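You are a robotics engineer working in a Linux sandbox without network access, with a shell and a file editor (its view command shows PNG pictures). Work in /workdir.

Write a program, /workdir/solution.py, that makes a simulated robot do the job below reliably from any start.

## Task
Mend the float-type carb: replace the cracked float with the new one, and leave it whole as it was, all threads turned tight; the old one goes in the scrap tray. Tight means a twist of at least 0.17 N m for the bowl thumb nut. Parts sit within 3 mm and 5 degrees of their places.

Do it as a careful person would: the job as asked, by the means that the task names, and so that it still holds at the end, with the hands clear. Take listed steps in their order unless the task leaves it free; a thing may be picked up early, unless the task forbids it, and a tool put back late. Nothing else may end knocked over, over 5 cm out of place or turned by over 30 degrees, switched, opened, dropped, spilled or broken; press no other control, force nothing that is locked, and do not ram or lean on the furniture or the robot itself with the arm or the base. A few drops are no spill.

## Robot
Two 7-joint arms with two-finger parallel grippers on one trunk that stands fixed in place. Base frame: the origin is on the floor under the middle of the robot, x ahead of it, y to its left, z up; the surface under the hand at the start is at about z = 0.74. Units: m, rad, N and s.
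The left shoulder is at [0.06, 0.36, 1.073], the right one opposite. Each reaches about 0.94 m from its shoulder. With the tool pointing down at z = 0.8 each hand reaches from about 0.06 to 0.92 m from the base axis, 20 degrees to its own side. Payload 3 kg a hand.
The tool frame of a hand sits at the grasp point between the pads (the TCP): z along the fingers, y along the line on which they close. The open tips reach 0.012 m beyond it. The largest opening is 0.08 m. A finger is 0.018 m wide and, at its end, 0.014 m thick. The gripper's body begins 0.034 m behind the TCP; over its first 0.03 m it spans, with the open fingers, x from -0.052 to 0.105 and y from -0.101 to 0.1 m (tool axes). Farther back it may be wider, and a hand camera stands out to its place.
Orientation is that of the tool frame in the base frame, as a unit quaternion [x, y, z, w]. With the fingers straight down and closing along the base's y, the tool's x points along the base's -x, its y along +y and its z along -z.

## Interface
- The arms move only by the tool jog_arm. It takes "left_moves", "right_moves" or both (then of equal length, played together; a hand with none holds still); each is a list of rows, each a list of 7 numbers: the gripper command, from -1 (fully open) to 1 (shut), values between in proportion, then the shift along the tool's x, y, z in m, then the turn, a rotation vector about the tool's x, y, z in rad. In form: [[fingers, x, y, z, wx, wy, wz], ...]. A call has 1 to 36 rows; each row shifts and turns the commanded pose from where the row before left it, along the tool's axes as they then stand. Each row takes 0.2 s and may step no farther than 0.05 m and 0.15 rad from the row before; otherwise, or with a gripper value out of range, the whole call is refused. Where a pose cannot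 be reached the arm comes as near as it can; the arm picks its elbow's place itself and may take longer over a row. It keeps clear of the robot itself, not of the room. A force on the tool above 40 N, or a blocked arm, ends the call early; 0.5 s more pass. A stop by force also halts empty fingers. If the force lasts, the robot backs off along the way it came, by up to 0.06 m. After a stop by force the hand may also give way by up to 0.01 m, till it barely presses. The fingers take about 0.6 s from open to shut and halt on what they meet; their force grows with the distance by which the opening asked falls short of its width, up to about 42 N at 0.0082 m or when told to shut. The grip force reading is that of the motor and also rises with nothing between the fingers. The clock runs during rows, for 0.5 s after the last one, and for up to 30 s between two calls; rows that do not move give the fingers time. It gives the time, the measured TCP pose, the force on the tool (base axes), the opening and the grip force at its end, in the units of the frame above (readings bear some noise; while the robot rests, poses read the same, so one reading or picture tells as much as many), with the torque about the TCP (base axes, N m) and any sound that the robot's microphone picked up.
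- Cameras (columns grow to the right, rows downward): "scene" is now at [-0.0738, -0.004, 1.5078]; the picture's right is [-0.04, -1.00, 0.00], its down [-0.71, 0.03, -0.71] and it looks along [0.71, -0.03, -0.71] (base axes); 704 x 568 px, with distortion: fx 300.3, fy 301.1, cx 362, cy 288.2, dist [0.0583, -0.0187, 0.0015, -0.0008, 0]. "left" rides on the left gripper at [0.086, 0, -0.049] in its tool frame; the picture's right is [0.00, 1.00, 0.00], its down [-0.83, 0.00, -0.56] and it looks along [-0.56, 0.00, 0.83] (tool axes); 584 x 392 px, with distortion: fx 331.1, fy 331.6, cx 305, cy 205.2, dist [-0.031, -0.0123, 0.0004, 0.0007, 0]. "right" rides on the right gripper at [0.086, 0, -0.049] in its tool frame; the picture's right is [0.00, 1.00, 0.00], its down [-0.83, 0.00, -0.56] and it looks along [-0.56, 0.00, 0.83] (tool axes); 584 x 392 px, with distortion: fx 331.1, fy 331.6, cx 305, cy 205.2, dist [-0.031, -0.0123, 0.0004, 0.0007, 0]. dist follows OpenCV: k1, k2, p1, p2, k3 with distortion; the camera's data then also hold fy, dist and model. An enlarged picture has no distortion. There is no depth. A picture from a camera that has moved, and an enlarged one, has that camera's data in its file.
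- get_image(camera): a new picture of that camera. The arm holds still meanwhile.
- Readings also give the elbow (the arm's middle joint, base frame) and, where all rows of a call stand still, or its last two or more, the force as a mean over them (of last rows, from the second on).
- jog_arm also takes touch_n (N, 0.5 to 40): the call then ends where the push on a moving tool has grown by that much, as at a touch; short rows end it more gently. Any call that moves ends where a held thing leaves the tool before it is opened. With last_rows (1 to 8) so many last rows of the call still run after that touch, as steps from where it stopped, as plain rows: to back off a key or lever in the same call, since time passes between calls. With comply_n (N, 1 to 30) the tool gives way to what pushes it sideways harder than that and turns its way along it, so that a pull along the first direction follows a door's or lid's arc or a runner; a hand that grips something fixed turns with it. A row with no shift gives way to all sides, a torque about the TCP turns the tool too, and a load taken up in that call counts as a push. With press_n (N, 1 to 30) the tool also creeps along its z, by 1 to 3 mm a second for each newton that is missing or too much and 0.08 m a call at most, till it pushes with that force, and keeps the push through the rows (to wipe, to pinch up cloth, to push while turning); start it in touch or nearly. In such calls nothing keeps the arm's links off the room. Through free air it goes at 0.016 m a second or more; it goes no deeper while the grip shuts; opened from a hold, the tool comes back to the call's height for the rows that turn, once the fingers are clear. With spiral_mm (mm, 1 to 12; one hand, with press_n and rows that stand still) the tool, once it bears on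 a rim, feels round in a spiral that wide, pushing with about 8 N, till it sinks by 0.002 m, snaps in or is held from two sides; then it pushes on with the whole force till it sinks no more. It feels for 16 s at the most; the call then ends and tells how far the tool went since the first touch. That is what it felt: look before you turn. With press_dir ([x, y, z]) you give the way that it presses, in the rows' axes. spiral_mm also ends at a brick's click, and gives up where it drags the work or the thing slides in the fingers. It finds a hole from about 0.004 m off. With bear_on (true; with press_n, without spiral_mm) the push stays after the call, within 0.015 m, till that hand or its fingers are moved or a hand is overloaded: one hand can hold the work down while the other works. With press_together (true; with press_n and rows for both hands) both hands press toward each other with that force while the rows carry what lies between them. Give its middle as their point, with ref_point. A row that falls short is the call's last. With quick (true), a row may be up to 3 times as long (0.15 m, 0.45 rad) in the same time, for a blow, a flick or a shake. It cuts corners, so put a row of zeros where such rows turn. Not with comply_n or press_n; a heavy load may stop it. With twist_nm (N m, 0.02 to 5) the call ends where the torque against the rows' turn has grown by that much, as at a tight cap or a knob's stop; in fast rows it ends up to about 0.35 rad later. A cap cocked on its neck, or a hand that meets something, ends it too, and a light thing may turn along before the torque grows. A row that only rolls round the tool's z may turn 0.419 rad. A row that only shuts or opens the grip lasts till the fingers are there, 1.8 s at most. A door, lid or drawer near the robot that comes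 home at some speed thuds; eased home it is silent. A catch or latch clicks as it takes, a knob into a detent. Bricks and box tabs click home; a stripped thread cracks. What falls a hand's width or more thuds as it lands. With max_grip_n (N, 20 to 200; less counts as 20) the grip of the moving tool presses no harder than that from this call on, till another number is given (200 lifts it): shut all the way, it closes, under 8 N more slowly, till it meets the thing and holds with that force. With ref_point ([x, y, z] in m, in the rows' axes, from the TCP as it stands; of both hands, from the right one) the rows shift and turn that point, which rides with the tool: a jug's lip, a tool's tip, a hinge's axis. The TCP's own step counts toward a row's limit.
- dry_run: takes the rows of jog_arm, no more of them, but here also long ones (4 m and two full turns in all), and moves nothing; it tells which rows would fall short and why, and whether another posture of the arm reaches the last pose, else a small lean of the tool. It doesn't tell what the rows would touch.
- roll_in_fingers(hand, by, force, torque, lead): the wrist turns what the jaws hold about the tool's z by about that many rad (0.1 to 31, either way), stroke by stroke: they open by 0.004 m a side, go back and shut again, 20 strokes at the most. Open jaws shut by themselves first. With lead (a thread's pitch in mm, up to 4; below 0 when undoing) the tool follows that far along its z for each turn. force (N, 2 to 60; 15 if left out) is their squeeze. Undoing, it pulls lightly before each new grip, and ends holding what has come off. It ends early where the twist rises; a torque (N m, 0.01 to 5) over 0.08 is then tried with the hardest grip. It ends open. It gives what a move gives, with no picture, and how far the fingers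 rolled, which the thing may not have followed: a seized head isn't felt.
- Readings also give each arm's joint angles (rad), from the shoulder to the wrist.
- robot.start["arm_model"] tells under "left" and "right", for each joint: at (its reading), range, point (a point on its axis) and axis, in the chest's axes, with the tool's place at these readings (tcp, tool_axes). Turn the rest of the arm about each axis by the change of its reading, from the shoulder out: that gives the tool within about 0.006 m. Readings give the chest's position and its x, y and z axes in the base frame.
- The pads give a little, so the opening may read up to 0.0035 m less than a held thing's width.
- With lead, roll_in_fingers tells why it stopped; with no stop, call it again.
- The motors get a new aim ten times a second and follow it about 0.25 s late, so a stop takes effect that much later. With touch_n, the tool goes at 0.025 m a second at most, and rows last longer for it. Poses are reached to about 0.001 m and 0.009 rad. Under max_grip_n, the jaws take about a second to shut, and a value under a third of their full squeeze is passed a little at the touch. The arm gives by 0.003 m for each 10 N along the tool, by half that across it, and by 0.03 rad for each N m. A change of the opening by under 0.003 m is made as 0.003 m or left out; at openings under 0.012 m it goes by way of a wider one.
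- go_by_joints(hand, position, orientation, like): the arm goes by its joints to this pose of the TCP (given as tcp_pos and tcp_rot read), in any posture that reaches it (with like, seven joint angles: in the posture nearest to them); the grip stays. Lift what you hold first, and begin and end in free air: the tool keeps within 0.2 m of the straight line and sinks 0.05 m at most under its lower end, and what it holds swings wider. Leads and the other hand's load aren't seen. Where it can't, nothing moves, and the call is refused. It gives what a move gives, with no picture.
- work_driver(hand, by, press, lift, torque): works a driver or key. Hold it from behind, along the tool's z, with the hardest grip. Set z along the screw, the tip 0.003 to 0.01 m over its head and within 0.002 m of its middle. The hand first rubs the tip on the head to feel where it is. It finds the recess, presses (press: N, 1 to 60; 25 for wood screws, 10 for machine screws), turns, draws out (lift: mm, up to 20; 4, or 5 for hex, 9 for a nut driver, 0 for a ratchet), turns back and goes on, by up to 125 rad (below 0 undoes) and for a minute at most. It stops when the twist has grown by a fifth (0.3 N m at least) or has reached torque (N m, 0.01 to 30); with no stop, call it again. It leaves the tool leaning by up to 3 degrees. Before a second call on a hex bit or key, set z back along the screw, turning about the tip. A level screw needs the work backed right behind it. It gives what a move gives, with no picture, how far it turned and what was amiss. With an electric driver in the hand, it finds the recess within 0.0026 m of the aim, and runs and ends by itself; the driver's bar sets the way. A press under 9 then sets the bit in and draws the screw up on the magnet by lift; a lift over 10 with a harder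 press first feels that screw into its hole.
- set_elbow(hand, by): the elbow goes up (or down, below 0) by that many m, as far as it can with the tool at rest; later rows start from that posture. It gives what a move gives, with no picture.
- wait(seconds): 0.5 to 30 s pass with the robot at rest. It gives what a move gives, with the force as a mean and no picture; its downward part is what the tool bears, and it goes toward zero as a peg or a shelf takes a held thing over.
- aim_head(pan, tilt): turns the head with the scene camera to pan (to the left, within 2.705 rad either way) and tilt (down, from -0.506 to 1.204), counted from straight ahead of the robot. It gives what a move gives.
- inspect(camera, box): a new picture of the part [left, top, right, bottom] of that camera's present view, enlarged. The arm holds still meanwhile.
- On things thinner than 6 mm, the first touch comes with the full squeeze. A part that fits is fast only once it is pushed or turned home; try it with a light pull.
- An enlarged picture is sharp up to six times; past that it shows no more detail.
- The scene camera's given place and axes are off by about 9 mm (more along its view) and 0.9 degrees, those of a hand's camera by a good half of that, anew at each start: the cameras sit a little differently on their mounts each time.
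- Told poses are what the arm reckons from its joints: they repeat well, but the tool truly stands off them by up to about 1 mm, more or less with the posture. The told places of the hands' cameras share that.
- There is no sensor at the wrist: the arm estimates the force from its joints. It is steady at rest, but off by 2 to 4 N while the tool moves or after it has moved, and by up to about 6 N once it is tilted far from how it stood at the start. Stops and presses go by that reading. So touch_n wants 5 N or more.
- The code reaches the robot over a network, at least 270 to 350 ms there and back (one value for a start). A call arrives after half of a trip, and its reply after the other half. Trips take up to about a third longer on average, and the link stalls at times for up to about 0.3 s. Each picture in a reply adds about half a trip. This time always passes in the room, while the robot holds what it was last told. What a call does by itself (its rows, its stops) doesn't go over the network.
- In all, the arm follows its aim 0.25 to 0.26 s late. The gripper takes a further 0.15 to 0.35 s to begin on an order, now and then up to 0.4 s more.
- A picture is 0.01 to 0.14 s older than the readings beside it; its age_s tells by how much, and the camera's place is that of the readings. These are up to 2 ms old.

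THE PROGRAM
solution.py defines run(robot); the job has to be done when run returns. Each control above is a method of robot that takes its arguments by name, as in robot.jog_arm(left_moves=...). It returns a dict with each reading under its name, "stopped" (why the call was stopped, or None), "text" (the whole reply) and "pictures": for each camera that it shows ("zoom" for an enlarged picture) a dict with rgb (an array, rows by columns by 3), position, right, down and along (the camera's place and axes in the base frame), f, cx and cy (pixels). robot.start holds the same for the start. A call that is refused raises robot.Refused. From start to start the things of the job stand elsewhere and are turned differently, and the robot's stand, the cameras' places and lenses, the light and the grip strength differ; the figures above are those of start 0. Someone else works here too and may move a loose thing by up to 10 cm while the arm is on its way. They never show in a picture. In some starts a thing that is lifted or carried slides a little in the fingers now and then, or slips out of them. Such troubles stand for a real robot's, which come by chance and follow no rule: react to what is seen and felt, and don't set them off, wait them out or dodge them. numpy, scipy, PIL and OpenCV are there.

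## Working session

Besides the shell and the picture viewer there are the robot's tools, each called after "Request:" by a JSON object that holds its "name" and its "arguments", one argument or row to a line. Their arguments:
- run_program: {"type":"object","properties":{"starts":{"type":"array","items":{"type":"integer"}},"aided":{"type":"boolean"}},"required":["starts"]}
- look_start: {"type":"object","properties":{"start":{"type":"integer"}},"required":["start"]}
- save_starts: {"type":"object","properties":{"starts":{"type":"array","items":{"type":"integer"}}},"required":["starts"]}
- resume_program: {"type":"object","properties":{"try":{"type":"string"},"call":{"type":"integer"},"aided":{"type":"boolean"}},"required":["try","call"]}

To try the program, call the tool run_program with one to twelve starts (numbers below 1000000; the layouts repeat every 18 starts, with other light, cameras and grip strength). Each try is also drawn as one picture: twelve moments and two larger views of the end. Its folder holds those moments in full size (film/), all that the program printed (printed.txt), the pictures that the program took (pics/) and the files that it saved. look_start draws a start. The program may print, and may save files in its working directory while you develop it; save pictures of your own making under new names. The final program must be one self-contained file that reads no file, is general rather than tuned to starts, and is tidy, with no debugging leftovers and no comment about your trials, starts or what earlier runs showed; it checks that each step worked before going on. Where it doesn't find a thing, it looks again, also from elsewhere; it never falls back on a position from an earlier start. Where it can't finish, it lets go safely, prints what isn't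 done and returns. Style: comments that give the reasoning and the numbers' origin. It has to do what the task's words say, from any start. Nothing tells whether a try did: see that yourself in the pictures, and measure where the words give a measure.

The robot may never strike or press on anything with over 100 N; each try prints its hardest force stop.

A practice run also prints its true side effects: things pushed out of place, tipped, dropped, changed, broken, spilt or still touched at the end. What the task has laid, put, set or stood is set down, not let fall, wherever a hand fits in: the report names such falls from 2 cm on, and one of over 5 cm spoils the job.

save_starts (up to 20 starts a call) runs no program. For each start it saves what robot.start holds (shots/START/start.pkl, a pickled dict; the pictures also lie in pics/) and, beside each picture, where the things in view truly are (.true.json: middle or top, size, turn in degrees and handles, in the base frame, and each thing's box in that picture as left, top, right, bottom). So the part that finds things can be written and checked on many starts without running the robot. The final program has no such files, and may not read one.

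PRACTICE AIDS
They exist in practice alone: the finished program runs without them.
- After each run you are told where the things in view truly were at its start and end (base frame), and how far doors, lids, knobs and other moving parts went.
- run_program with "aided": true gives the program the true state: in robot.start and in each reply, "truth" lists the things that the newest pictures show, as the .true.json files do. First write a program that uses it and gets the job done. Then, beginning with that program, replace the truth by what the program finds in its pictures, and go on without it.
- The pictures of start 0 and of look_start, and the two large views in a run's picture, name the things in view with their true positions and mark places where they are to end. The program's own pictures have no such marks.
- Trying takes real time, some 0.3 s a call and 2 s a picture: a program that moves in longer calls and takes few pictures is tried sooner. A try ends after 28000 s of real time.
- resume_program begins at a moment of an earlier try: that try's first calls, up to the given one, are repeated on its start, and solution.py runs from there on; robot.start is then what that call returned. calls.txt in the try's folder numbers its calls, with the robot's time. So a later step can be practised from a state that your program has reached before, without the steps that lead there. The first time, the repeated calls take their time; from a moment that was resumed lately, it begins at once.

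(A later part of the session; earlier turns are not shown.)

```bash
cd /workdir; sed -n 780,1125p dev/main.py; cat dev/debug.py; cat hl.sh build.sh dev/ed.py dev/vl.py
```

```text
                self.look_from(self.hand.pos + [0, aside, 0], yaw)
                if not locate(self.hand.look(found, part.radius + 0.015), part, found, 0.003):
                    continue
            part.pos = found
            return
        raise Stuck(f'the {part.name} was not found')

    def known_shapes(self, without):
        """Points on the carb, the tray and the parts."""
        body = [polyline(rectangle(-0.034, 0.034, 0.029, z), 0.004)[0] for z in (0.02, 0.04, 0.056)]
        body += [polyline([(0, -0.043, 0.045), (0, 0.036, 0.045)], 0.004)[0], circle(0.029) + 0.06 * UP,
                 polyline([(0, 0, 0.06), (0, 0, STUD_TIP)], 0.004)[0], polyline([(-0.02, 0, 0.06), (-0.02, 0, 0.078)], 0.004)[0]]
        shapes = [self.carb + about_z(self.facing).apply(np.concatenate(body))]
        if self.tray:
            half = TRAY_SIDE / 2
            shapes += [self.tray[0] + about_z(self.tray[1]).apply(polyline(rectangle(-half, half, half, z), 0.004)[0])
                       for z in (TRAY_RIM / 2, TRAY_RIM)]
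        shapes += [part.pos + circle(part.radius) + z * UP for part in self.parts
                   if part is not without and part.pos is not None for z in (part.height / 2, part.height)]
        return np.concatenate(shapes)

    def obstacles(self, around, without):
        """Points on all that stands near a place."""
        cloud = next((cloud for place, cloud in self.surveys if apart(place, around) < 0.1), None)
        if cloud is None:
            pos = self.hand.nearest(at(around, self.table + 0.24) + [-0.04, -0.02 * self.hand.side, 0])
            views = [self.look_from(pos + [0, 0.04 * self.hand.side * i, 0]) for i in (0, 1)]
            cloud = stereo(*views[::self.hand.side], self.table)
            known = [(self.carb, 0.06)] + [(p.pos, p.radius + 0.012) for p in self.parts if p.pos is not None]
            for middle, radius in known + ([(self.tray[0], 0.08)] if self.tray else []):
                cloud = cloud[apart(cloud, middle) > radius]
            self.surveys.append((around, cloud))
        return np.concatenate([cloud, self.known_shapes(without)])

    # ------------------------------------------------ taking and leaving parts

    def grasp_height(self, part, tilt):
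        return part.grip - TIP + TIP * np.cos(tilt) + 0.009 * abs(np.sin(tilt))

    def mounting_yaw(self, notch):
        """The worker's yaw that brings a notch, at that angle from the hand's yaw, over the key."""
        return self.worker.within_turn(self.facing + np.pi - notch)

    def choose_grasp(self, part, to_carb):
        points, options = self.obstacles(part.pos, part), []
        for hand in self.hands:
            for tilt in (0.0, 0.35, -0.35, 0.7):
                pos = part.pos + self.grasp_height(part, tilt) * UP
                for yaw in np.radians(np.arange(-220, 221, 10)):
                    rot = orientation(yaw, tilt)
                    if not hand.yaws[0] <= yaw <= hand.yaws[1] or not hand.reaches(pos, rot):
                        continue
                    room = clearance(points, pos, rot, part.width + 0.014)
                    cost = 0.02 * abs(yaw) + 2 * abs(tilt) + np.interp(room, [-0.02, 0, 0.004, 0.02], [20, 3, 0.8, 0])
                    cost += 0.2 * (hand is not self.hand)
                    cost += 2 * sum(apart(p, pos) < 0.005 and h is hand and t == tilt and abs(wrap(y - yaw)) < 0.3
                                    for p, h, y, t in self.tried)
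                    if to_carb:
                        cost += 0.5 * (not self.fit_to_mount(hand, part, yaw, tilt))
                    elif part is self.old and self.tray:
                        cost += 0.5 * (not hand.reaches(self.tray[0] + 0.025 * UP))
                    options.append((cost, room, hand, yaw, tilt))
        if not options:
            raise Stuck(f'the {part.name} is out of reach')
        return min(options, key=lambda option: option[0])[2:]

    def fit_to_mount(self, hand, part, yaw, tilt):
        notch = part.notch - yaw
        return hand is self.worker and tilt == 0 and (
            part is not self.new or abs(np.sin(notch)) < 0.75 and self.mounting_yaw(notch) is not None)

    def look_closely(self, part):
        view = self.hand.look(part.pos + part.height * UP, part.radius + 0.015)
        sighting = locate(view, part, part.pos, 0.012)
        if sighting and part is self.new:
            part.notch = notch_direction(view, part, sighting.pos)
        return sighting

    def look_in_hand(self, part, offset):
        hand = self.hand
        foot = hand.pos + hand.rot.apply(offset)
        sighting = fit(hand.look(foot + 0.5 * part.height * UP, part.radius + 0.008), part, foot, STANDING)
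        return hand.rot.inv().apply(sighting.pos - hand.pos), sighting.edges

    def close_on(self, part):
        hand = self.hand
        hand.jaws(0, max_grip_n=42)
        if not hand.holds(part):
            hand.jaws(part.width + 0.014)
            return False
        offset = hand.rot.inv().apply(part.pos - hand.pos) * [1, 0, 1]
        self.hold = Hold(offset, *self.look_in_hand(part, offset), part.notch - hand.yaw)
        hand.load = part
        return True

    def take(self, part, to_carb):
        """Picks a part up from where it lies."""
        if part is self.new:
            self.travel(self.hand.nearest(at(part.pos, self.table + TRAVEL)))
            self.look_closely(part)
        hand, yaw, tilt = self.choose_grasp(part, to_carb)
        self.use(hand)
        if not hand.calibrated:
            self.find(part)
            self.calibrate(part)
            return False
        self.tried.append((part.pos, hand, yaw, tilt))
        axis, above = orientation(yaw, tilt).apply(UP), self.grasp_height(part, tilt) * UP
        hand.set_opening(part.width + 0.014)
        self.travel(part.pos + above + axis * (self.table + TRAVEL - (part.pos + above)[2]) / axis[2], yaw, tilt)
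        sighting = self.look_closely(part)
        if sighting is None:
            return False
        part.pos = sighting.pos
        pos = part.pos + above
        clear = hand.feel_to(pos - axis * (part.height - part.grip + TIP + 0.012))
        if clear:
            sighting = locate(hand.look(part.pos + part.height * UP, part.radius + 0.015), part, part.pos, 0.012)
            if sighting is None or apart(sighting.pos, part.pos) > 0.002:
                return False
            clear = hand.feel_to(pos - 0.003 * axis)
        if not clear:
            return False
        if part is self.washer:
            hand.touch_down(0.006)
            hand.go(hand.pos + 0.001 * UP)
        else:
            hand.go(pos)
        return self.close_on(part)

    def take_off(self, part):
        """Lifts a part off the stud."""
        hand = self.use(self.worker)
        pos = at(self.carb, part.pos[2] + part.grip)
        hand.set_opening(part.width + 0.014)
        self.travel(at(pos, self.table + TRAVEL), hand.yaws[0] if part is self.nut else 0.0)
        if not hand.feel_to(pos + 0.002 * UP):
            return False
        hand.go(pos)
        if not self.close_on(part) or part is self.nut and not self.unscrew():
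            return False
        if not hand.go(at(pos, self.table + STUD_TIP + part.grip + 0.006), touch_n=15):
            hand.jaws(part.width + 0.014)
            return False
        return True

    def set_down(self, part, place, yaw, points=None):
        """Lowers the held part onto a level place and lets go if it stands there."""
        hand, tilt = self.hand, self.hand.aim[1]
        pos = place - orientation(yaw, tilt).apply(self.hold.offset)
        axis = orientation(yaw, tilt).apply(UP)
        self.travel(pos + axis * (self.table + TRAVEL - pos[2]) / axis[2], yaw, tilt)
        hand.feel_to(pos - 0.008 * axis)
        touched = hand.touch_down(0.013)
        error = hand.pos[2] - pos[2]
        if not (touched and -0.003 < error < 0.008):
            return False
        part.pos = place
        hand.jaws(part.width + 0.008)
        return True

    def park(self, part):
        hand = self.hand
        users = [hand, self.worker if part is not self.old else self.hands[0]]
        for x, y in ((-0.13, 0), (-0.22, 0.1), (-0.22, -0.1), (-0.13, 0), (-0.28, 0)):
            wanted = self.carb + [x, y, 0]
            self.travel(at(wanted, self.table + TRAVEL) + [-0.02, 0, 0], 0.0, hand.aim[1])
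            cells = grid(wanted, 0.2, 0.002)
            room = bare_room(hand.look(), cells, self.table, 0.002)
            places = at(cells[::4, ::4][room[::4, ::4] > part.radius + 0.022], self.table)
            points = self.obstacles(wanted, part)
            for place in places[np.argsort(apart(places, wanted))]:
                pos = place + part.grip * UP
                if (apart(place, wanted) < 0.16 and all(user.reaches(pos) for user in users)
                        and clearance(points, pos, orientation(0.0, hand.aim[1]), part.width + 0.014) > 0.015):
                    if self.set_down(part, place, 0.0):
                        return
                    break
        raise Stuck(f'no free place was found for the {part.name}')

    def scrap(self, part):
        hand = self.hand
        for _ in range(3):
            self.find_tray()
            place = self.tray[0] + TRAY_FLOOR * UP
            pos = place + part.grip * UP
            if not hand.reaches(pos):
                break
            points = self.obstacles(place, part)
            yaw = max(np.arange(*hand.yaws, 0.1), key=lambda y: min(
                clearance(points, pos, orientation(y), part.width + 0.008), 0.012) - 0.001 * abs(y))
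            if self.set_down(part, place, yaw):
                return
        self.park(part)

    def put_on(self, part):
        """Lowers the held part over the stud to its seat."""
        hand, hold = self.hand, self.hold
        yaw = self.mounting_yaw(hold.notch) if part is self.new else hand.yaws[1] if part is self.nut else 0.0
        offset = np.array([hold.offset[0], hold.seen[1], hold.offset[2]])

        def over(height):
            return self.carb + height * UP - orientation(yaw).apply(offset)

        self.travel(over(STUD_TIP + 0.015), yaw)
        seen, edges = self.look_in_hand(part, hold.offset)
        if np.linalg.norm(seen - hold.seen) > 1.5 * MM or edges < 0.6 * hold.edges:
            return self.park(part)
        hand.feel_to(over(STUD_TIP + 0.004))
        hand.settle(over(STUD_TIP + 0.004))
        goal = over(STUD_TIP - 0.002 if part is self.nut else part.seat)[2]
        for attempt in range(4):
            hand.touch_down(hand.pos[2] - goal + 0.004, 8)
            if hand.pos[2] < goal + 0.0012:
                break
            if part is self.new and hand.pos[2] < over(KEY_TOP + 0.003)[2]:
                for angle in (0.15, -0.3, 0.15):
                    hand.roll(angle, pace=0.02, press_n=6)
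            else:
                hand.play(np.zeros((2, 6)), press_n=8, spiral_mm=2.5)
        if hand.pos[2] > goal + 0.0012 or part is self.nut and not self.screw_on():
            hand.go(at(hand.pos, over(STUD_TIP + 0.006)[2]), touch_n=15)
            return self.park(part)
        part.pos = self.seat(part)
        hand.jaws(part.width + 0.01)

    # ------------------------------------------------ the thread

    def comes_away(self):
        """Pulls lightly at the held nut; True if it follows."""
        hand = self.hand
        before = hand.pos[2]
        hand.play([[0, 0, -0.002, 0, 0, 0]] * 2)
        free = hand.pos[2] - before > 0.0015
        if not free:
            hand.play([[0, 0, 0.004, 0, 0, 0]])
        return free

    def grip_anew(self, yaw, z):
        hand = self.hand
        hand.jaws(self.nut.width + 0.011)
        hand.roll(hand.yaw - yaw)
        hand.go(at(self.carb, z))
        hand.jaws(0)
        return hand.holds(self.nut)

    def unscrew(self):
        hand, nut = self.hand, self.nut
        low, high = hand.yaws
        for stroke in range(12):
            if stroke and not self.grip_anew(low, nut.pos[2] + nut.grip):
                break
            before = hand.yaw
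            hand.roll(before - high, PITCH)
            nut.pos = nut.pos + PITCH * (hand.yaw - before) / (2 * np.pi) * UP
            if nut.pos[2] > self.table + STUD_TIP - 0.004 and self.comes_away() and hand.holds(nut):
                hand.load = nut
                return True
        hand.jaws(nut.width + 0.011)
        return False

    def screw_on(self):
        hand, nut = self.hand, self.nut
        low, high = hand.yaws
        for _ in range(3):
            height = hand.pos[2] + hand.rot.apply(self.hold.offset)[2]
            hand.roll(hand.yaw - low, PITCH, press_n=5)
            if not self.comes_away():
                break
            hand.roll(hand.yaw - high)
            hand.touch_down(0.008, 8)
        else:
            return False
        height -= 0.5 * PITCH
        for _ in range(14):
            self.grip_anew(high, max(height, self.seat(nut)[2]) + nut.grip)
            before = hand.yaw
            ran = hand.roll(before - low, PITCH, twist_nm=0.25)
            height -= PITCH * (before - hand.yaw) / (2 * np.pi)
            if not ran and height < self.seat(nut)[2] + 0.0015:
                break
        for _ in range(3):
            self.grip_anew(high - 1.0, self.seat(nut)[2] + nut.grip)
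            hand.roll(1.2, pace=0.15)
            self.grip_anew(hand.yaw, self.seat(nut)[2] + nut.grip)
            if not hand.roll(0.6, pace=0.1, twist_nm=0.3):
                self.tight = True
                break
        return True

    # ------------------------------------------------ the steps

    def move(self, part, goal):
        """One try at taking a part and bringing it to its goal, or at least to a better place."""
        if not (self.take_off(part) if self.on_carb(part) else self.take(part, goal == 'carb')):
            return
        hand = self.hand
        if goal == 'tray' and hand.aim[1] == 0 and hand.reaches(self.tray[0] + 0.025 * UP):
            self.scrap(part)
        elif goal == 'carb' and not self.on_carb(part) and self.fit_to_mount(hand, part, *hand.aim):
            self.put_on(part)
        else:
            self.park(part)

    def bring(self, part, goal):
        """Brings a part to the 'bench', the 'tray' or the 'carb', and sees that it is there."""
        self.tried = []
        for attempt in range(12):
            if attempt or not self.on_carb(part):
                self.find(part)
            if self.on_carb(part):
                if goal == 'carb' and abs(part.pos[2] - self.seat(part)[2]) < 0.003:
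                    return
            elif goal == 'bench' or goal == 'tray' and self.in_tray(part.pos):
                return
            try:
                self.move(part, goal)
            except Dropped:
                print(f'The {part.name} slipped out of the fingers.')
                part.pos = at(self.hand.pos, self.table)
                self.hand.set_opening(0.06)
        raise Stuck(f'the {part.name} could not be brought to the {goal}')

    def run(self):
        self.measure_carb()
        self.find_tray()
        self.find(self.new)
        self.obstacles(self.carb + [-0.14, 0, 0], None)
        for part in (self.nut, self.washer, self.bowl):
            self.bring(part, 'bench')
        self.bring(self.old, 'tray')
        for part in (self.new, self.bowl, self.washer, self.nut):
            self.bring(part, 'carb')
        self.rest(self.hand)


def run(robot):
    job = Job(robot)
    try:
        job.run()
    except Stuck as trouble:
        print('Not done:', trouble)


# ================= practice-only logging =================
import pickle as _pk, traceback as _tb, time as _tm
np.set_printoptions(precision=4, suppress=True, linewidth=220)
_L = dict(views=[], text=[], t=0.0, truth={}, depth=0, calls=0)
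_NAMES = {'thumb nut': 'bowl thumb nut', 'fibre washer': 'fiber washer'}
def _say(*a):
    _L['text'].append(f"{_L['calls']:3d} {_L['t']:6.1f} " + ' ' * _L['depth'] + ' '.join(str(x) for x in a))
def _s(x):
    if isinstance(x, Part): return x.name
    if isinstance(x, Hand): return x.name
    if isinstance(x, View): return f"v{getattr(x,'id','?')}"
    if isinstance(x, Sighting): return f"S({x.pos} lean={np.degrees(x.lean).round(1)} e={x.edges:.2f} c={x.colour:.2f})"
    if isinstance(x, (float, np.floating)): return f'{x:.4g}'
    if isinstance(x, np.ndarray): return str(x) if x.size < 8 else f'<{x.shape}>'
    if isinstance(x, (tuple, list)): return '(' + ','.join(_s(y) for y in x[:4]) + ')'
    if callable(x): return 'fn'
    return str(x)
def _true(part):
    t = _L['truth'].get(_NAMES.get(part.name, part.name))
    return '' if t is None else f"TRUE {t['centre'][:2]} z{t['foot_top_z']} yaw{t['yaw']} tilt{t['tilt']}"
class _Proxy:
    def __init__(s, robot): s._r = robot; s.start = robot.start; s.Refused = robot.Refused
    def __getattr__(s, name):
        f = getattr(s._r, name)
        def call(**k):
            r = f(**k); _L['calls'] += 1
            if 't' in r: _L['t'] = r['t']
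            if r.get('pictures'): _L['truth'] = {t['name']: t for t in r.get('truth', []) if 'centre' in t}
            if name == 'jog_arm':
                h = 'left' if 'left_moves' in k else 'right'; rows = k[h + '_moves']
                o = {a: b for a, b in k.items() if not a.endswith('moves')}
                R = Rot.from_quat(r[h + '_tcp_rot']); ax = R.apply(UP); y = R.apply([0, 1, 0])
                _say('.', h[0], len(rows), o or '', np.array(r[h + '_tcp_pos']), f"y{np.arctan2(-y[0],y[1]):.2f} ax{ax[0]:.3f},{ax[1]:.3f}", 'F', r[h + '_wrist_force'], 'Tz', r[h + '_torque'][2],
                     'w', r[h + '_gripper_width'], 'STOP ' + r['stopped'][8:90] if r['stopped'] else '')
                for l in r['text'].split('\n'):
                    if not l.startswith(('t:', 'left_', 'right_', 'chest', 'head pan', 'left joints allow', 'right joints allow', 'stops so far', 'stopped in')): _say('   |', l[:200])
            return r
        return call
_vinit = View.__init__
def _view_init(self, picture, *a, **k):
    _vinit(self, picture, *a, **k)
    if _L.get('lens') is not None and any(picture['rgb'] is r for r in _L['lens']): return
    self.id = len(_L['views'])
    p = {a: b for a, b in picture.items() if a != 'rgb'}
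    _L['views'].append(dict(pic=p, jpg=cv2.imencode('.jpg', picture['rgb'][..., ::-1], [1, 96, cv2.IMWRITE_JPEG_SAMPLING_FACTOR, cv2.IMWRITE_JPEG_SAMPLING_FACTOR_444])[1].tobytes(), tool=self.tool.as_quat(),
                            mount=a[1] if len(a) > 1 else np.zeros(6), wood=self.wood, truth=_L['truth'], call=_L['calls'], uses=[],
                            hand=getattr(_L['job'].hand, 'name', None), tcp=getattr(_L['job'].hand, 'pos', None)))
View.__init__ = _view_init
def _trace(owner, name, enter=True):
    f = owner[name] if isinstance(owner, dict) else getattr(owner, name)
    def g(*a, **k):
        args = a if isinstance(owner, dict) else a[1:]
        head = name + ' ' + ' '.join(_s(x) for x in args)
        if enter: _say('>', head)
        _L['depth'] += 1; t0 = _tm.process_time()
        try: r = f(*a, **k)
        finally: _L['depth'] -= 1
        part = next((x for x in args if isinstance(x, Part)), None); view = next((x for x in args if isinstance(x, View)), None)
        if view is not None and hasattr(view, 'id'):
            _L['views'][view.id]['uses'].append((name, [x.name if isinstance(x, Part) else x for x in args if not isinstance(x, View) and not callable(x)], vars(r) if isinstance(r, Sighting) else r if name != 'stereo' else None))
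            _L['views'][view.id]['wood'] = view.wood
        if not enter or r is not None: _say('<', name if enter else head, '=', _s(r), _true(part) if part is not None and not enter else '', f'[{_tm.process_time()-t0:.1f}s]' if not enter else '')
        return r
    if isinstance(owner, dict): owner[name] = g
    else: setattr(owner, name, g)
for _n in ('locate', 'plate_direction', 'notch_direction', 'find_carbs', 'find_tray', 'stereo', 'bare_room', 'locate_on_edge'):
    if _n in globals(): _trace(globals(), _n, False)
_fit = fit
def fit(view, part, pos, spread, **k):
    r = _fit(view, part, pos, spread, **k)
    if hasattr(view, 'id'): _L['views'][view.id]['uses'].append(('fit', [part.name, pos, spread], vars(r)))
    return r
_solve = solve_mount
def solve_mount(sights, top):
    r = _solve(sights, top)
    if len(sights) > 6: _say('mount', (r[0][:3] * 1e3).round(2), np.degrees(r[0][3:]).round(2), r[1], round(r[2], 1))
    return r
for _n in ('spot', 'look_in_hand', 'choose_grasp', 'comes_away'): _trace(Job, _n, False)
for _n in [n for n in vars(Job) if n in ('measure_carb', 'calibrate', 'find_tray', 'find', 'take', 'take_off', 'set_down', 'park', 'scrap', 'put_on', 'unscrew', 'screw_on', 'bring', 'tighten', 'topple', 'right_up', 'seat_on', 'finish')]: _trace(Job, _n)
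_jinit = Job.__init__
def _job_init(self, robot):
    _L['job'] = self; _L['lens'] = [robot.start['pictures'][h]['rgb'] for h in ('left', 'right')]
    _jinit(self, robot)
Job.__init__ = _job_init
_run = run
def run(robot):
    try: _run(_Proxy(robot))
    except Exception:
        _say(_tb.format_exc()); print(_tb.format_exc()[-500:])
    finally:
        j = _L['job']
        open('log.txt', 'w').write('\n'.join(_L['text']) + '\n')
        _pk.dump(dict(views=_L['views'], carb=j.carb, table=j.table, facing=j.facing, mounts={h.name: h.mount for h in j.hands}), open('views.pkl', 'wb'))
        print('t', _L['t'], 'calls', _L['calls'])
#!/bin/bash
# outline of a run: steps only.  usage: hl.sh run [from] [to]
awk -v a=${2:-0} -v b=${3:-9999} '$1>=a && $1<=b' runs/$1/log.txt | grep -vE '^ *[0-9]+ +[0-9.]+ +\. ' | grep -vE "bare_room|stereo|< take|> find|find_tray|comes_away = False" | sed 's/   */ /g; s/ \[[0-9].[0-9]s\]//; s/lean=\[ *-\?0\. *-\?0\. *\]//; s/float64//g; s/ tilt0//' | cut -c1-${4:-150}
#!/bin/bash
cat dev/main.py dev/debug.py > solution.py; python -c "import ast;ast.parse(open('solution.py').read())"
class Ed:
    def __init__(s, path='/workdir/dev/main.py'): s.path=path; s.s=open(path).read()
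    def rep(s,a,b):
        assert s.s.count(a)==1, (s.s.count(a), a)
        s.s=s.s.replace(a,b)
    def all(s,a,b):
        assert a in s.s, a
        s.s=s.s.replace(a,b)
    def between(s,a,b,new):
        assert s.s.count(a)==1, (s.s.count(a), a)
        i=s.s.index(a); j=s.s.index(b,i); s.s=s.s[:i]+new+s.s[j:]
    def __enter__(s): return s
    def __exit__(s,t,*a):
        if t is None: open(s.path,'w').write(s.s)
import sys,pickle; sys.path.insert(0,'/workdir/dev')
import numpy as np, cv2
import main
from main import *
np.set_printoptions(precision=4,suppress=True,linewidth=200)
def loadv(run):
    d=pickle.load(open(f'/workdir/runs/{run}/views.pkl','rb')); V=[]
    for e in d['views']:
        pic=dict(e['pic'],rgb=cv2.imdecode(np.frombuffer(e['jpg'],np.uint8),1)[...,::-1].copy())
        v=View(pic,Rot.from_quat(e['tool']),e['mount'],e['wood']); v.e=e; V.append(v)
    d['V']=V
    return d
def overlay(v,part=None,pos=None,lean=(0,0),k=1):
    im=cv2.resize(v.picture['rgb'],None,fx=k,fy=k,interpolation=cv2.INTER_CUBIC).copy()
    if part is not None:
        pts,_=part.outline(v.eye-pos); top=part.height*UP
        P=pos+top+Rot.from_rotvec([*lean,0]).apply(pts-top)
        for p in v.project(P): cv2.circle(im,tuple(int(a) for a in np.round((p+0.5)*k-0.5)),1,(0,255,0),-1)
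    return im
def sheet(ims,out,cols=3,w=584,labels=None):
    ims=[cv2.resize(i,(w,int(i.shape[0]*w/i.shape[1])),interpolation=cv2.INTER_AREA) for i in ims]
    h=max(i.shape[0] for i in ims); rows=-(-len(ims)//cols)
    W=np.zeros((h*rows,w*cols,3),np.uint8)
    for k,i in enumerate(ims):
        i=i.copy()
        if labels: cv2.putText(i,str(labels[k]),(3,14),0,0.5,(255,0,255),1)
        W[k//cols*h:k//cols*h+i.shape[0],k%cols*w:k%cols*w+w]=i
    cv2.imwrite(out,W[...,::-1])
if __name__=='__main__':
    d=loadv(sys.argv[1]); ids=[int(a) for a in sys.argv[4:]]
    sheet([d['V'][i].picture['rgb'] for i in ids],'/workdir/pics/s.png',int(sys.argv[2]),int(sys.argv[3]),ids)
```

```bash
cd /workdir; ls runs; ./hl.sh 017_start3 | tail -40; tail -60 runs/017_start1/log.txt | cut -c1-200
```

```text
002_start0
003_start0
004_start0
005_start0
006_start0
007_start0
008_start0
009_start0
010_start0
011_start1
011_start10
011_start11
011_start3
011_start5
011_start7
012_start15
012_start7
013_start15
014_start15
015_start15
016_start1
016_start2
016_start6
016_start7
017_start1
017_start3
017_start6
017_start7
150 288.8 > take new float True
152 290.7 < locate v32 new float [ 0.6755 -0.0087 0.7401] 0.012 = S([ 0.6757 -0.0087 0.7401]  e=0.85 c=1.00) TRUE [0.676, -0.009] z[0.74, 0.759] yaw-5
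152 290.7 < notch_direction v32 new float [ 0.6757 -0.0087 0.7401] = 1.536 TRUE [0.676, -0.009] z[0.74, 0.759] yaw-5.0
152 290.7 < choose_grasp new float True = (right,0.6981,0) TRUE [0.676, -0.009] z[0.74, 0.759] yaw-5.0
154 293.3 < locate v33 new float [ 0.6755 -0.0087 0.7401] 0.012 = S([ 0.6759 -0.0083 0.7401]  e=0.90 c=0.95) TRUE [0.676, -0.009] z[0.74, 0.759] yaw-5
154 293.3 < notch_direction v33 new float [ 0.6759 -0.0083 0.7401] = 1.518 TRUE [0.676, -0.009] z[0.74, 0.759] yaw-5.0
156 299.6 < locate v34 new float [ 0.6759 -0.0083 0.7401] 0.012 = S([ 0.6756 -0.0086 0.7401]  e=0.88 c=0.95) TRUE [0.676, -0.009] z[0.74, 0.759] yaw-5
160 305.4 < look_in_hand new float [ 0. -0. 0.0206] = ([0.0003 0.0002 0.0206],0.7928) TRUE [0.676, -0.009] z[0.74, 0.759] yaw-5.0
160 305.4 > put_on new float
164 312.3 < look_in_hand new float [ 0. -0. 0.0206] = ([ 0.0002 -0. 0.0206],0.6684) TRUE [0.77, 0.0] z[0.864, 0.883] yaw-91.0
177 338.9 < spot v37 new float = [0.7691 0.0007 0.8018] TRUE [0.769, 0.001] z[0.802, 0.821] yaw-91.0
177 338.9 > bring float bowl carb
179 341.3 < spot v38 float bowl = [0.6711 0.096 0.7401] TRUE [0.672, 0.096] z[0.74, 0.778] yaw-90.0
179 341.3 > take float bowl True
183 345.3 < choose_grasp float bowl True = (right,-0.3491,0) TRUE [0.672, 0.096] z[0.74, 0.778] yaw-90.0
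185 347.8 < locate v41 float bowl [0.6711 0.096 0.7401] 0.012 = S([0.6712 0.0962 0.7401]  e=0.74 c=0.90) TRUE [0.672, 0.096] z[0.74, 0.778] yaw-90.0
187 353.2 < locate v42 float bowl [0.6712 0.0962 0.7401] 0.012 = S([0.6715 0.0962 0.7401]  e=0.79 c=0.85) TRUE [0.672, 0.096] z[0.74, 0.778] yaw-90.0
191 359.3 < look_in_hand float bowl [-0. 0. 0.0296] = ([-0.0005 -0.0001 0.0296],0.8641) TRUE [0.672, 0.096] z[0.74, 0.779] yaw-90.0
191 359.3 > put_on float bowl
195 364.6 < look_in_hand float bowl [-0. 0. 0.0296] = ([-0.0007 0.0001 0.0296],0.8269) TRUE [0.77, 0.0] z[0.862, 0.901] yaw-70.0
205 386.5 < spot v45 float bowl = [0.7693 0.0005 0.7983] TRUE [0.77, 0.0] z[0.798, 0.837] yaw-70.0
205 386.5 > bring fibre washer carb
207 388.9 < spot v46 fibre washer = [0.6228 0.048 0.7401] TRUE [0.624, 0.048] z[0.74, 0.744] yaw-90.0
207 388.9 > take fibre washer True
207 388.9 < choose_grasp fibre washer True = (right,0,0) TRUE [0.624, 0.048] z[0.74, 0.744] yaw-90.0
209 391.4 < locate v47 fibre washer [0.6228 0.048 0.7401] 0.012 = S([0.623 0.0483 0.7401]  e=0.80 c=1.00) TRUE [0.624, 0.048] z[0.74, 0.744] yaw-90.0
211 398.2 < locate v48 fibre washer [0.623 0.0483 0.7401] 0.012 = S([0.6228 0.0483 0.7401]  e=0.74 c=1.00) TRUE [0.624, 0.048] z[0.74, 0.744] yaw-90.0
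216 405.7 < look_in_hand fibre washer [0.0006 0. 0.0123] = ([0.0009 0.0002 0.0123],0.6002) TRUE [0.624, 0.048] z[0.74, 0.744] yaw-90.0
216 405.7 > put_on fibre washer
220 411.2 < look_in_hand fibre washer [0.0006 0. 0.0123] = ([-0. -0.0003 0.0123],0.5425) TRUE [0.77, 0.0] z[0.863, 0.867] yaw-90.0
227 423.1 < spot v51 fibre washer = None TRUE [0.771, 0.0] z[0.837, 0.841] yaw-91.0
229 425.9 < spot v52 fibre washer = None TRUE [0.771, 0.0] z[0.837, 0.841] yaw-91.0
231 428.0 < spot v53 fibre washer = None TRUE [0.771, 0.0] z[0.837, 0.841] yaw-91.0
233 430.5 < spot v54 fibre washer = None TRUE [0.771, 0.0] z[0.837, 0.841] yaw-91.0
235 434.0 < spot v55 fibre washer = None TRUE [0.771, 0.0] z[0.837, 0.841] yaw-91.0
237 440.3 < spot v56 fibre washer = None TRUE [0.771, 0.0] z[0.837, 0.841] yaw-91.0
239 446.6 < spot v57 fibre washer = None TRUE [0.771, 0.0] z[0.837, 0.841] yaw-91.0
241 449.9 < spot v58 fibre washer = None TRUE [0.771, 0.0] z[0.837, 0.841] yaw-91.0
243 454.1 < spot v59 fibre washer = None TRUE [0.771, 0.0] z[0.837, 0.841] yaw-91.0
245 459.2 < spot v60 fibre washer = None TRUE [0.771, 0.0] z[0.837, 0.841] yaw-91.0
271  502.6     . r 1  [ 0.6702 -0.0002  0.8593] y-1.00 ax0.002,-0.001 F [-4.0, -3.2, 3.9] Tz 0.0 w 0.0235 
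271  502.6    < comes_away  = False  [0.0s]
272  504.7    . r 2  [ 0.6702 -0.0002  0.8593] y-1.00 ax0.002,-0.001 F [-1.5, -1.7, -0.8] Tz 0.01 w 0.0346 
273  508.0    . r 12  [ 0.6701 -0.0004  0.8567] y-2.47 ax0.004,0.001 F [-0.9, -0.7, -0.6] Tz 0.02 w 0.0346 
274  509.1    . r 1  [ 0.6703 -0.0005  0.8593] y-2.48 ax0.002,0.001 F [-0.4, -1.2, -0.6] Tz -0.09 w 0.0346 
275  510.8    . r 2  [ 0.6703 -0.0001  0.8597] y-2.48 ax0.002,0.001 F [-0.2, -0.6, 0.2] Tz -0.08 w 0.0235 
276  513.4    . r 13 {'twist_nm': 0.25} [ 0.6703 -0.0001  0.8594] y2.16 ax0.002,-0.001 F [-1.8, -2.2, -1.0] Tz -0.06 w 0.0235 STOP in row 5 (right hand): the torque grew by the amount asked; the comma
277  515.1    . r 2  [ 0.6702 -0.0001  0.8594] y2.16 ax0.002,-0.001 F [-1.5, -2.9, -1.0] Tz -0.08 w 0.0343 
278  516.9    . r 5  [0.6704 0.0001 0.8587] y-2.48 ax-0.001,-0.003 F [-0.9, -2.0, -0.7] Tz -0.01 w 0.0343 
279  518.0    . r 1  [ 0.6706 -0.0002  0.8598] y-2.48 ax-0.001,-0.003 F [-1.4, -1.6, -0.2] Tz 0.01 w 0.0343 
280  519.7    . r 2  [0.6704 0.     0.8598] y-2.48 ax-0.001,-0.003 F [-1.4, -0.9, -0.3] Tz -0.02 w 0.0233 
281  524.0    . r 13 {'twist_nm': 0.25} [0.67   0.0001 0.859 ] y-1.00 ax0.001,0.002 F [-1.4, -2.3, -2.4] Tz -0.03 w 0.0233 
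282  525.7    . r 2  [0.67   0.0001 0.859 ] y-1.00 ax0.001,0.002 F [-1.1, -2.1, -2.3] Tz -0.01 w 0.0343 
283  529.0    . r 12  [0.6703 0.0001 0.8591] y-2.48 ax0.005,0.004 F [-0.3, -1.6, -1.0] Tz -0.09 w 0.0343 
284  530.1    . r 1  [ 0.67   -0.0001  0.8589] y-2.49 ax0.005,0.004 F [0.0, -2.4, -1.4] Tz -0.06 w 0.0343 
285  531.7    . r 2  [ 0.67   -0.0001  0.8589] y-2.49 ax0.005,0.004 F [0.1, -2.4, -1.4] Tz -0.05 w 0.023 
286  535.6    . r 12 {'twist_nm': 0.25} [0.6702 0.     0.8584] y0.10 ax0.004,-0.004 F [-1.7, -1.8, -2.3] Tz 0.13 w 0.023 STOP in row 10 (right hand): the torque grew by the amount asked; the commanded
287  537.3    . r 2  [0.6702 0.     0.8584] y0.10 ax0.004,-0.004 F [-1.3, -1.8, -2.3] Tz 0.1 w 0.0341 
288  540.1    . r 10  [0.6697 0.0002 0.8584] y-2.48 ax0.008,-0.006 F [-0.4, -0.1, -1.1] Tz 0.08 w 0.0341 
289  541.2    . r 1  [ 0.671  -0.0001  0.8583] y-2.49 ax-0.002,0.006 F [-0.8, -0.6, -1.5] Tz 0.01 w 0.0341 
290  542.9    . r 2  [0.6708 0.0001 0.8585] y-2.49 ax-0.001,0.004 F [-1.3, 1.5, -0.9] Tz -0.02 w 0.023 
291  547.5    . r 12 {'twist_nm': 0.25} [0.6698 0.0003 0.858 ] y-1.00 ax-0.002,0.008 F [-5.5, -3.5, -0.7] Tz -0.07 w 0.023 
292  549.6    . r 2  [0.6698 0.0003 0.858 ] y-1.01 ax-0.002,0.008 F [-1.7, -2.0, -0.9] Tz -0.09 w 0.0341 
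293  553.2    . r 13  [ 0.6705 -0.0004  0.857 ] y-2.47 ax0.001,0.004 F [0.0, -1.2, -1.2] Tz -0.04 w 0.0341 
294  554.4    . r 1  [ 0.6705 -0.0002  0.8574] y-2.48 ax0.002,0.005 F [0.0, -1.2, -0.9] Tz -0.04 w 0.0341 
295  556.1    . r 2  [0.6702 0.0001 0.8575] y-2.48 ax0.002,0.005 F [-1.2, -0.7, -0.8] Tz -0.01 w 0.023 
296  560.8    . r 13 {'twist_nm': 0.25} [0.67   0.     0.8567] y-1.00 ax-0.003,0.006 F [-7.9, -2.2, 2.6] Tz -0.02 w 0.023 
297  562.5    . r 2  [0.671  0.     0.8557] y-1.00 ax-0.003,0.006 F [-1.6, -2.0, -1.5] Tz -0.05 w 0.0341 
298  566.0    . r 13  [ 0.6709 -0.0003  0.8562] y-2.48 ax-0.000,0.006 F [-0.5, -1.4, -0.6] Tz -0.04 w 0.0341 
299  567.1    . r 1  [0.6705 0.     0.8563] y-2.48 ax-0.000,0.006 F [-1.3, -1.1, -1.0] Tz 0.01 w 0.0341 
300  568.8    . r 2  [ 0.6701 -0.0003  0.8565] y-2.48 ax0.001,0.004 F [-0.9, -2.4, -1.3] Tz -0.06 w 0.0233 
301  573.2    . r 12 {'twist_nm': 0.25} [ 0.6701 -0.0003  0.8559] y-1.00 ax0.002,0.004 F [-1.6, -0.5, 2.6] Tz -0.06 w 0.0233 
302  575.1    . r 2  [ 0.6699 -0.0004  0.8547] y-0.99 ax0.001,0.002 F [-1.3, -2.1, 0.0] Tz 0.01 w 0.0343 
303  578.4    . r 12  [ 0.6694 -0.0002  0.8542] y-2.48 ax0.001,0.004 F [-1.4, -0.7, -1.3] Tz 0.18 w 0.0343 
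304  579.6    . r 1  [ 0.6711 -0.0003  0.856 ] y-2.49 ax0.001,0.004 F [-1.0, -1.3, -0.8] Tz 0.06 w 0.0343 
305  581.2    . r 2  [0.6706 0.0002 0.8562] y-2.49 ax0.001,0.004 F [-1.5, -0.9, -0.5] Tz 0.13 w 0.0235 
306  584.6    . r 12 {'twist_nm': 0.25} [0.6698 0.0002 0.8554] y-1.01 ax-0.001,0.007 F [-4.0, -4.3, -0.4] Tz 0.03 w 0.0235 
307  586.7    . r 2  [0.6698 0.0002 0.8554] y-1.01 ax0.002,0.008 F [0.6, -2.9, -0.7] Tz 0.03 w 0.0343 
308  590.2    . r 13  [ 0.6711 -0.0001  0.8548] y-2.46 ax-0.001,0.002 F [-1.9, -1.5, -1.6] Tz 0.01 w 0.0343 
309  591.4    . r 1  [0.6701 0.0001 0.855 ] y-2.47 ax-0.001,0.002 F [-1.1, -1.6, -1.8] Tz 0.04 w 0.0343 
310  593.1    . r 2  [ 0.6702 -0.      0.8548] y-2.47 ax0.000,0.000 F [-0.1, -1.2, -1.9] Tz 0.02 w 0.0235 
311  596.0    . r 13 {'twist_nm': 0.25} [ 0.6701 -0.      0.8546] y0.40 ax-0.005,0.003 F [-2.9, -0.7, 0.1] Tz 0.09 w 0.023 STOP in row 11 (right hand): the torque grew by the amount asked; the command
312  597.7    . r 2  [ 0.67   -0.0001  0.8546] y0.40 ax-0.003,0.004 F [-0.7, -0.3, -1.4] Tz -0.02 w 0.0341 
313  600.0    . r 7  [0.67   0.0003 0.8549] y2.80 ax-0.001,0.004 F [-1.2, -1.1, -1.3] Tz -0.15 w 0.0341 
314  601.1    . r 1  [ 0.6701 -0.0005  0.8538] y2.80 ax-0.001,0.004 F [-1.2, -1.4, -0.4] Tz -0.02 w 0.0341 
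315  602.8    . r 2  [ 0.6702 -0.0003  0.8539] y2.80 ax-0.001,0.004 F [0.4, 1.2, -0.3] Tz -0.02 w 0.0235 
316  605.3    . r 8  [ 0.67   -0.0002  0.8536] y1.60 ax-0.000,0.008 F [-3.2, -2.0, -0.1] Tz -0.02 w 0.0233 
317  606.8    . r 2  [ 0.67   -0.0002  0.8536] y1.60 ax-0.000,0.008 F [-2.3, -0.8, -1.0] Tz 0.0 w 0.0341 
318  607.8    . r 1  [ 0.67   -0.0002  0.8536] y1.60 ax-0.000,0.008 F [-2.2, -0.9, -1.1] Tz 0.0 w 0.0341 
319  608.9    . r 1  [ 0.6699 -0.0001  0.8536] y1.60 ax0.000,0.000 F [-1.9, -0.6, -0.8] Tz 0.02 w 0.0341 
320  610.6    . r 2  [ 0.67   -0.0002  0.8536] y1.60 ax0.000,0.000 F [-3.7, -1.2, 0.2] Tz 0.04 w 0.023 
321  611.8    . r 6 {'twist_nm': 0.3} [0.67   0.0002 0.8536] y1.57 ax0.000,0.000 F [-0.4, -1.9, -0.5] Tz -0.01 w 0.0233 STOP in row 2 (right hand): the torque grew by the amount asked; the commanded p
321  611.8   < screw_on = True  
322  613.5   . r 2  [0.67   0.0002 0.8536] y1.57 ax0.000,0.000 F [-1.2, -2.2, -0.5] Tz 0.02 w 0.0331 
322  613.5  > find thumb nut
323  614.8   . r 2  [ 0.6698 -0.0003  0.9008] y1.57 ax0.000,0.000 F [-0.4, -1.3, -2.2] Tz 0.02 w 0.0331 
324  617.9   . r 11  [ 0.6703 -0.      0.9007] y-0.00 ax0.000,0.004 F [-2.7, -1.6, -1.7] Tz 0.03 w 0.0331 
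325  617.9   < spot v65 thumb nut = [ 0.6702 -0.0002  0.8399] TRUE [0.67, 0.0] z[0.84, 0.854] yaw-45.0 tilt0 [0.1s]
326  620.0 . r 3  [ 0.6702 -0.0001  0.9994] y-0.00 ax0.000,0.004 F [0.2, -1.4, 0.2] Tz -0.05 w 0.0331 
327  623.7 . r 14  [ 0.4177 -0.4583  1.0822] y0.00 ax0.002,0.006 F [-0.5, -1.6, -1.3] Tz 0.2 w 0.0331 
```

```bash
cd /workdir; ls runs/017_start1 runs/017_start1/film; cat runs/017_start1/printed.txt; tail -15 runs/017_start1/calls.txt; grep -n "thumb nut.*TRUE" runs/017_start*/log.txt | sed 's/  */ /g' | grep -E "spot|look_in" | awk '{print $1,$2,$3,$5,$(NF-6),$(NF-5),$(NF-4),$(NF-3),$(NF-2),$(NF-1)}'
```

```text
runs/017_start1:
calls.txt
film
film.png
log.txt
pics
printed.txt
solution.py
views.pkl

runs/017_start1/film:
00_0s.png
01_24s.png
02_57s.png
03_82s.png
04_108s.png
05_150s.png
06_191s.png
07_275s.png
08_341s.png
09_423s.png
10_591s.png
11_624s.png
t 623.7 calls 327
313 600.0 s jog_arm
314 601.1 s jog_arm
315 602.8 s jog_arm
316 605.3 s jog_arm
317 606.8 s jog_arm
318 607.8 s jog_arm
319 608.9 s jog_arm
320 610.6 s jog_arm
321 611.8 s jog_arm
322 613.5 s jog_arm
323 614.8 s jog_arm
324 617.9 s jog_arm
325 618.3 s get_image
326 620.0 s jog_arm
327 623.7 s jog_arm
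runs/017_start1/log.txt:52: 44 69.4 look_in_hand [0.67, 0.0] z[0.84, 0.854] yaw-90.0 tilt0
runs/017_start1/log.txt:114: 96 185.8 spot [0.533, 0.056] z[0.74, 0.754] yaw92.0 tilt0
runs/017_start1/log.txt:320:250 462.6 < v60 [0.533, 0.056] z[0.74, 0.754] yaw92.0 tilt0
runs/017_start1/log.txt:330:258 476.6 < thumb [0.533, 0.056] z[0.74, 0.754] yaw92.0 tilt0
runs/017_start1/log.txt:336:262 486.4 < thumb [0.669, 0.0] z[0.863, 0.877] yaw-50.0 tilt0
runs/017_start1/log.txt:403:325 617.9 < v65 [0.67, 0.0] z[0.84, 0.854] yaw-45.0 tilt0
runs/017_start3/log.txt:51: 44 72.3 look_in_hand [0.77, 0.0] z[0.84, 0.854] yaw-90.0 tilt0
runs/017_start3/log.txt:113: 96 185.9 spot [0.61, -0.032] z[0.74, 0.754] yaw90.0 tilt0
runs/017_start6/log.txt:52: 44 69.9 look_in_hand [0.72, 0.05] z[0.84, 0.854] yaw-90.0 tilt0
runs/017_start6/log.txt:114: 96 180.1 spot [0.542, 0.017] z[0.74, 0.754] yaw-108.0 tilt0
runs/017_start6/log.txt:358:279 502.9 < v71 [0.542, 0.017] z[0.74, 0.754] yaw-108.0 tilt0
runs/017_start6/log.txt:368:287 516.6 < thumb [0.542, 0.016] z[0.74, 0.754] yaw-108.0 tilt0
runs/017_start6/log.txt:374:291 522.2 < thumb [0.719, 0.05] z[0.863, 0.877] yaw-51.0 tilt0
runs/017_start6/log.txt:388:301 541.5 < v77 [0.589, 0.018] z[0.74, 0.754] yaw-108.0 tilt0
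runs/017_start6/log.txt:398:309 555.0 < thumb [0.589, 0.017] z[0.74, 0.754] yaw-107.0 tilt0
runs/017_start6/log.txt:404:313 560.7 < thumb [0.719, 0.05] z[0.863, 0.877] yaw-50.0 tilt0
runs/017_start6/log.txt:418:323 579.8 < v83 [0.591, 0.017] z[0.74, 0.754] yaw-108.0 tilt0
runs/017_start6/log.txt:428:331 593.3 < thumb [0.591, 0.016] z[0.74, 0.754] yaw-107.0 tilt0
runs/017_start6/log.txt:434:335 599.6 < thumb [0.719, 0.05] z[0.863, 0.878] yaw-30.0 tilt0
runs/017_start6/log.txt:448:345 619.2 < v89 [0.59, 0.017] z[0.74, 0.754] yaw-87.0 tilt0
runs/017_start6/log.txt:458:353 633.1 < thumb [0.591, 0.016] z[0.74, 0.754] yaw-86.0 tilt0
runs/017_start6/log.txt:464:357 638.3 < thumb [0.719, 0.05] z[0.863, 0.878] yaw-49.0 tilt1
runs/017_start6/log.txt:478:367 657.7 < v95 [0.59, 0.017] z[0.74, 0.754] yaw-106.0 tilt0
runs/017_start6/log.txt:488:375 671.8 < thumb [0.59, 0.017] z[0.74, 0.754] yaw-106.0 tilt0
runs/017_start6/log.txt:496:379 677.7 < v99 [0.631, 0.025] z[0.74, 0.754] yaw-73.0 tilt0
runs/017_start6/log.txt:508:390 694.0 < thumb [0.632, 0.024] z[0.74, 0.754] yaw-72.0 tilt0
runs/017_start6/log.txt:514:394 698.8 < thumb [0.72, 0.051] z[0.863, 0.877] yaw-55.0 tilt0
runs/017_start6/log.txt:579:455 823.4 < v106 [0.72, 0.05] z[0.84, 0.854] yaw-52.0 tilt0
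runs/017_start6/log.txt:581:457 826.7 < v107 [0.72, 0.05] z[0.84, 0.854] yaw-52.0 tilt0
runs/017_start6/log.txt:583:459 828.5 < v108 [0.72, 0.05] z[0.84, 0.854] yaw-52.0 tilt0
runs/017_start6/log.txt:585:461 831.2 < v109 [0.72, 0.05] z[0.84, 0.854] yaw-52.0 tilt0
runs/017_start7/log.txt:52: 44 60.2 look_in_hand [0.67, -0.05] z[0.84, 0.854] yaw-90.0 tilt0
runs/017_start7/log.txt:114: 96 168.4 spot [0.542, -0.082] z[0.74, 0.754] yaw92.0 tilt0
runs/017_start7/log.txt:349:277 481.2 < v68 [0.542, -0.082] z[0.74, 0.754] yaw92.0 tilt0
runs/017_start7/log.txt:359:285 494.1 < thumb [0.542, -0.082] z[0.74, 0.754] yaw92.0 tilt0
runs/017_start7/log.txt:365:289 503.3 < thumb [0.671, -0.05] z[0.863, 0.877] yaw-50.0 tilt1
runs/017_start7/log.txt:426:346 615.9 < v73 [0.67, -0.05] z[0.84, 0.854] yaw-48.0 tilt0
```

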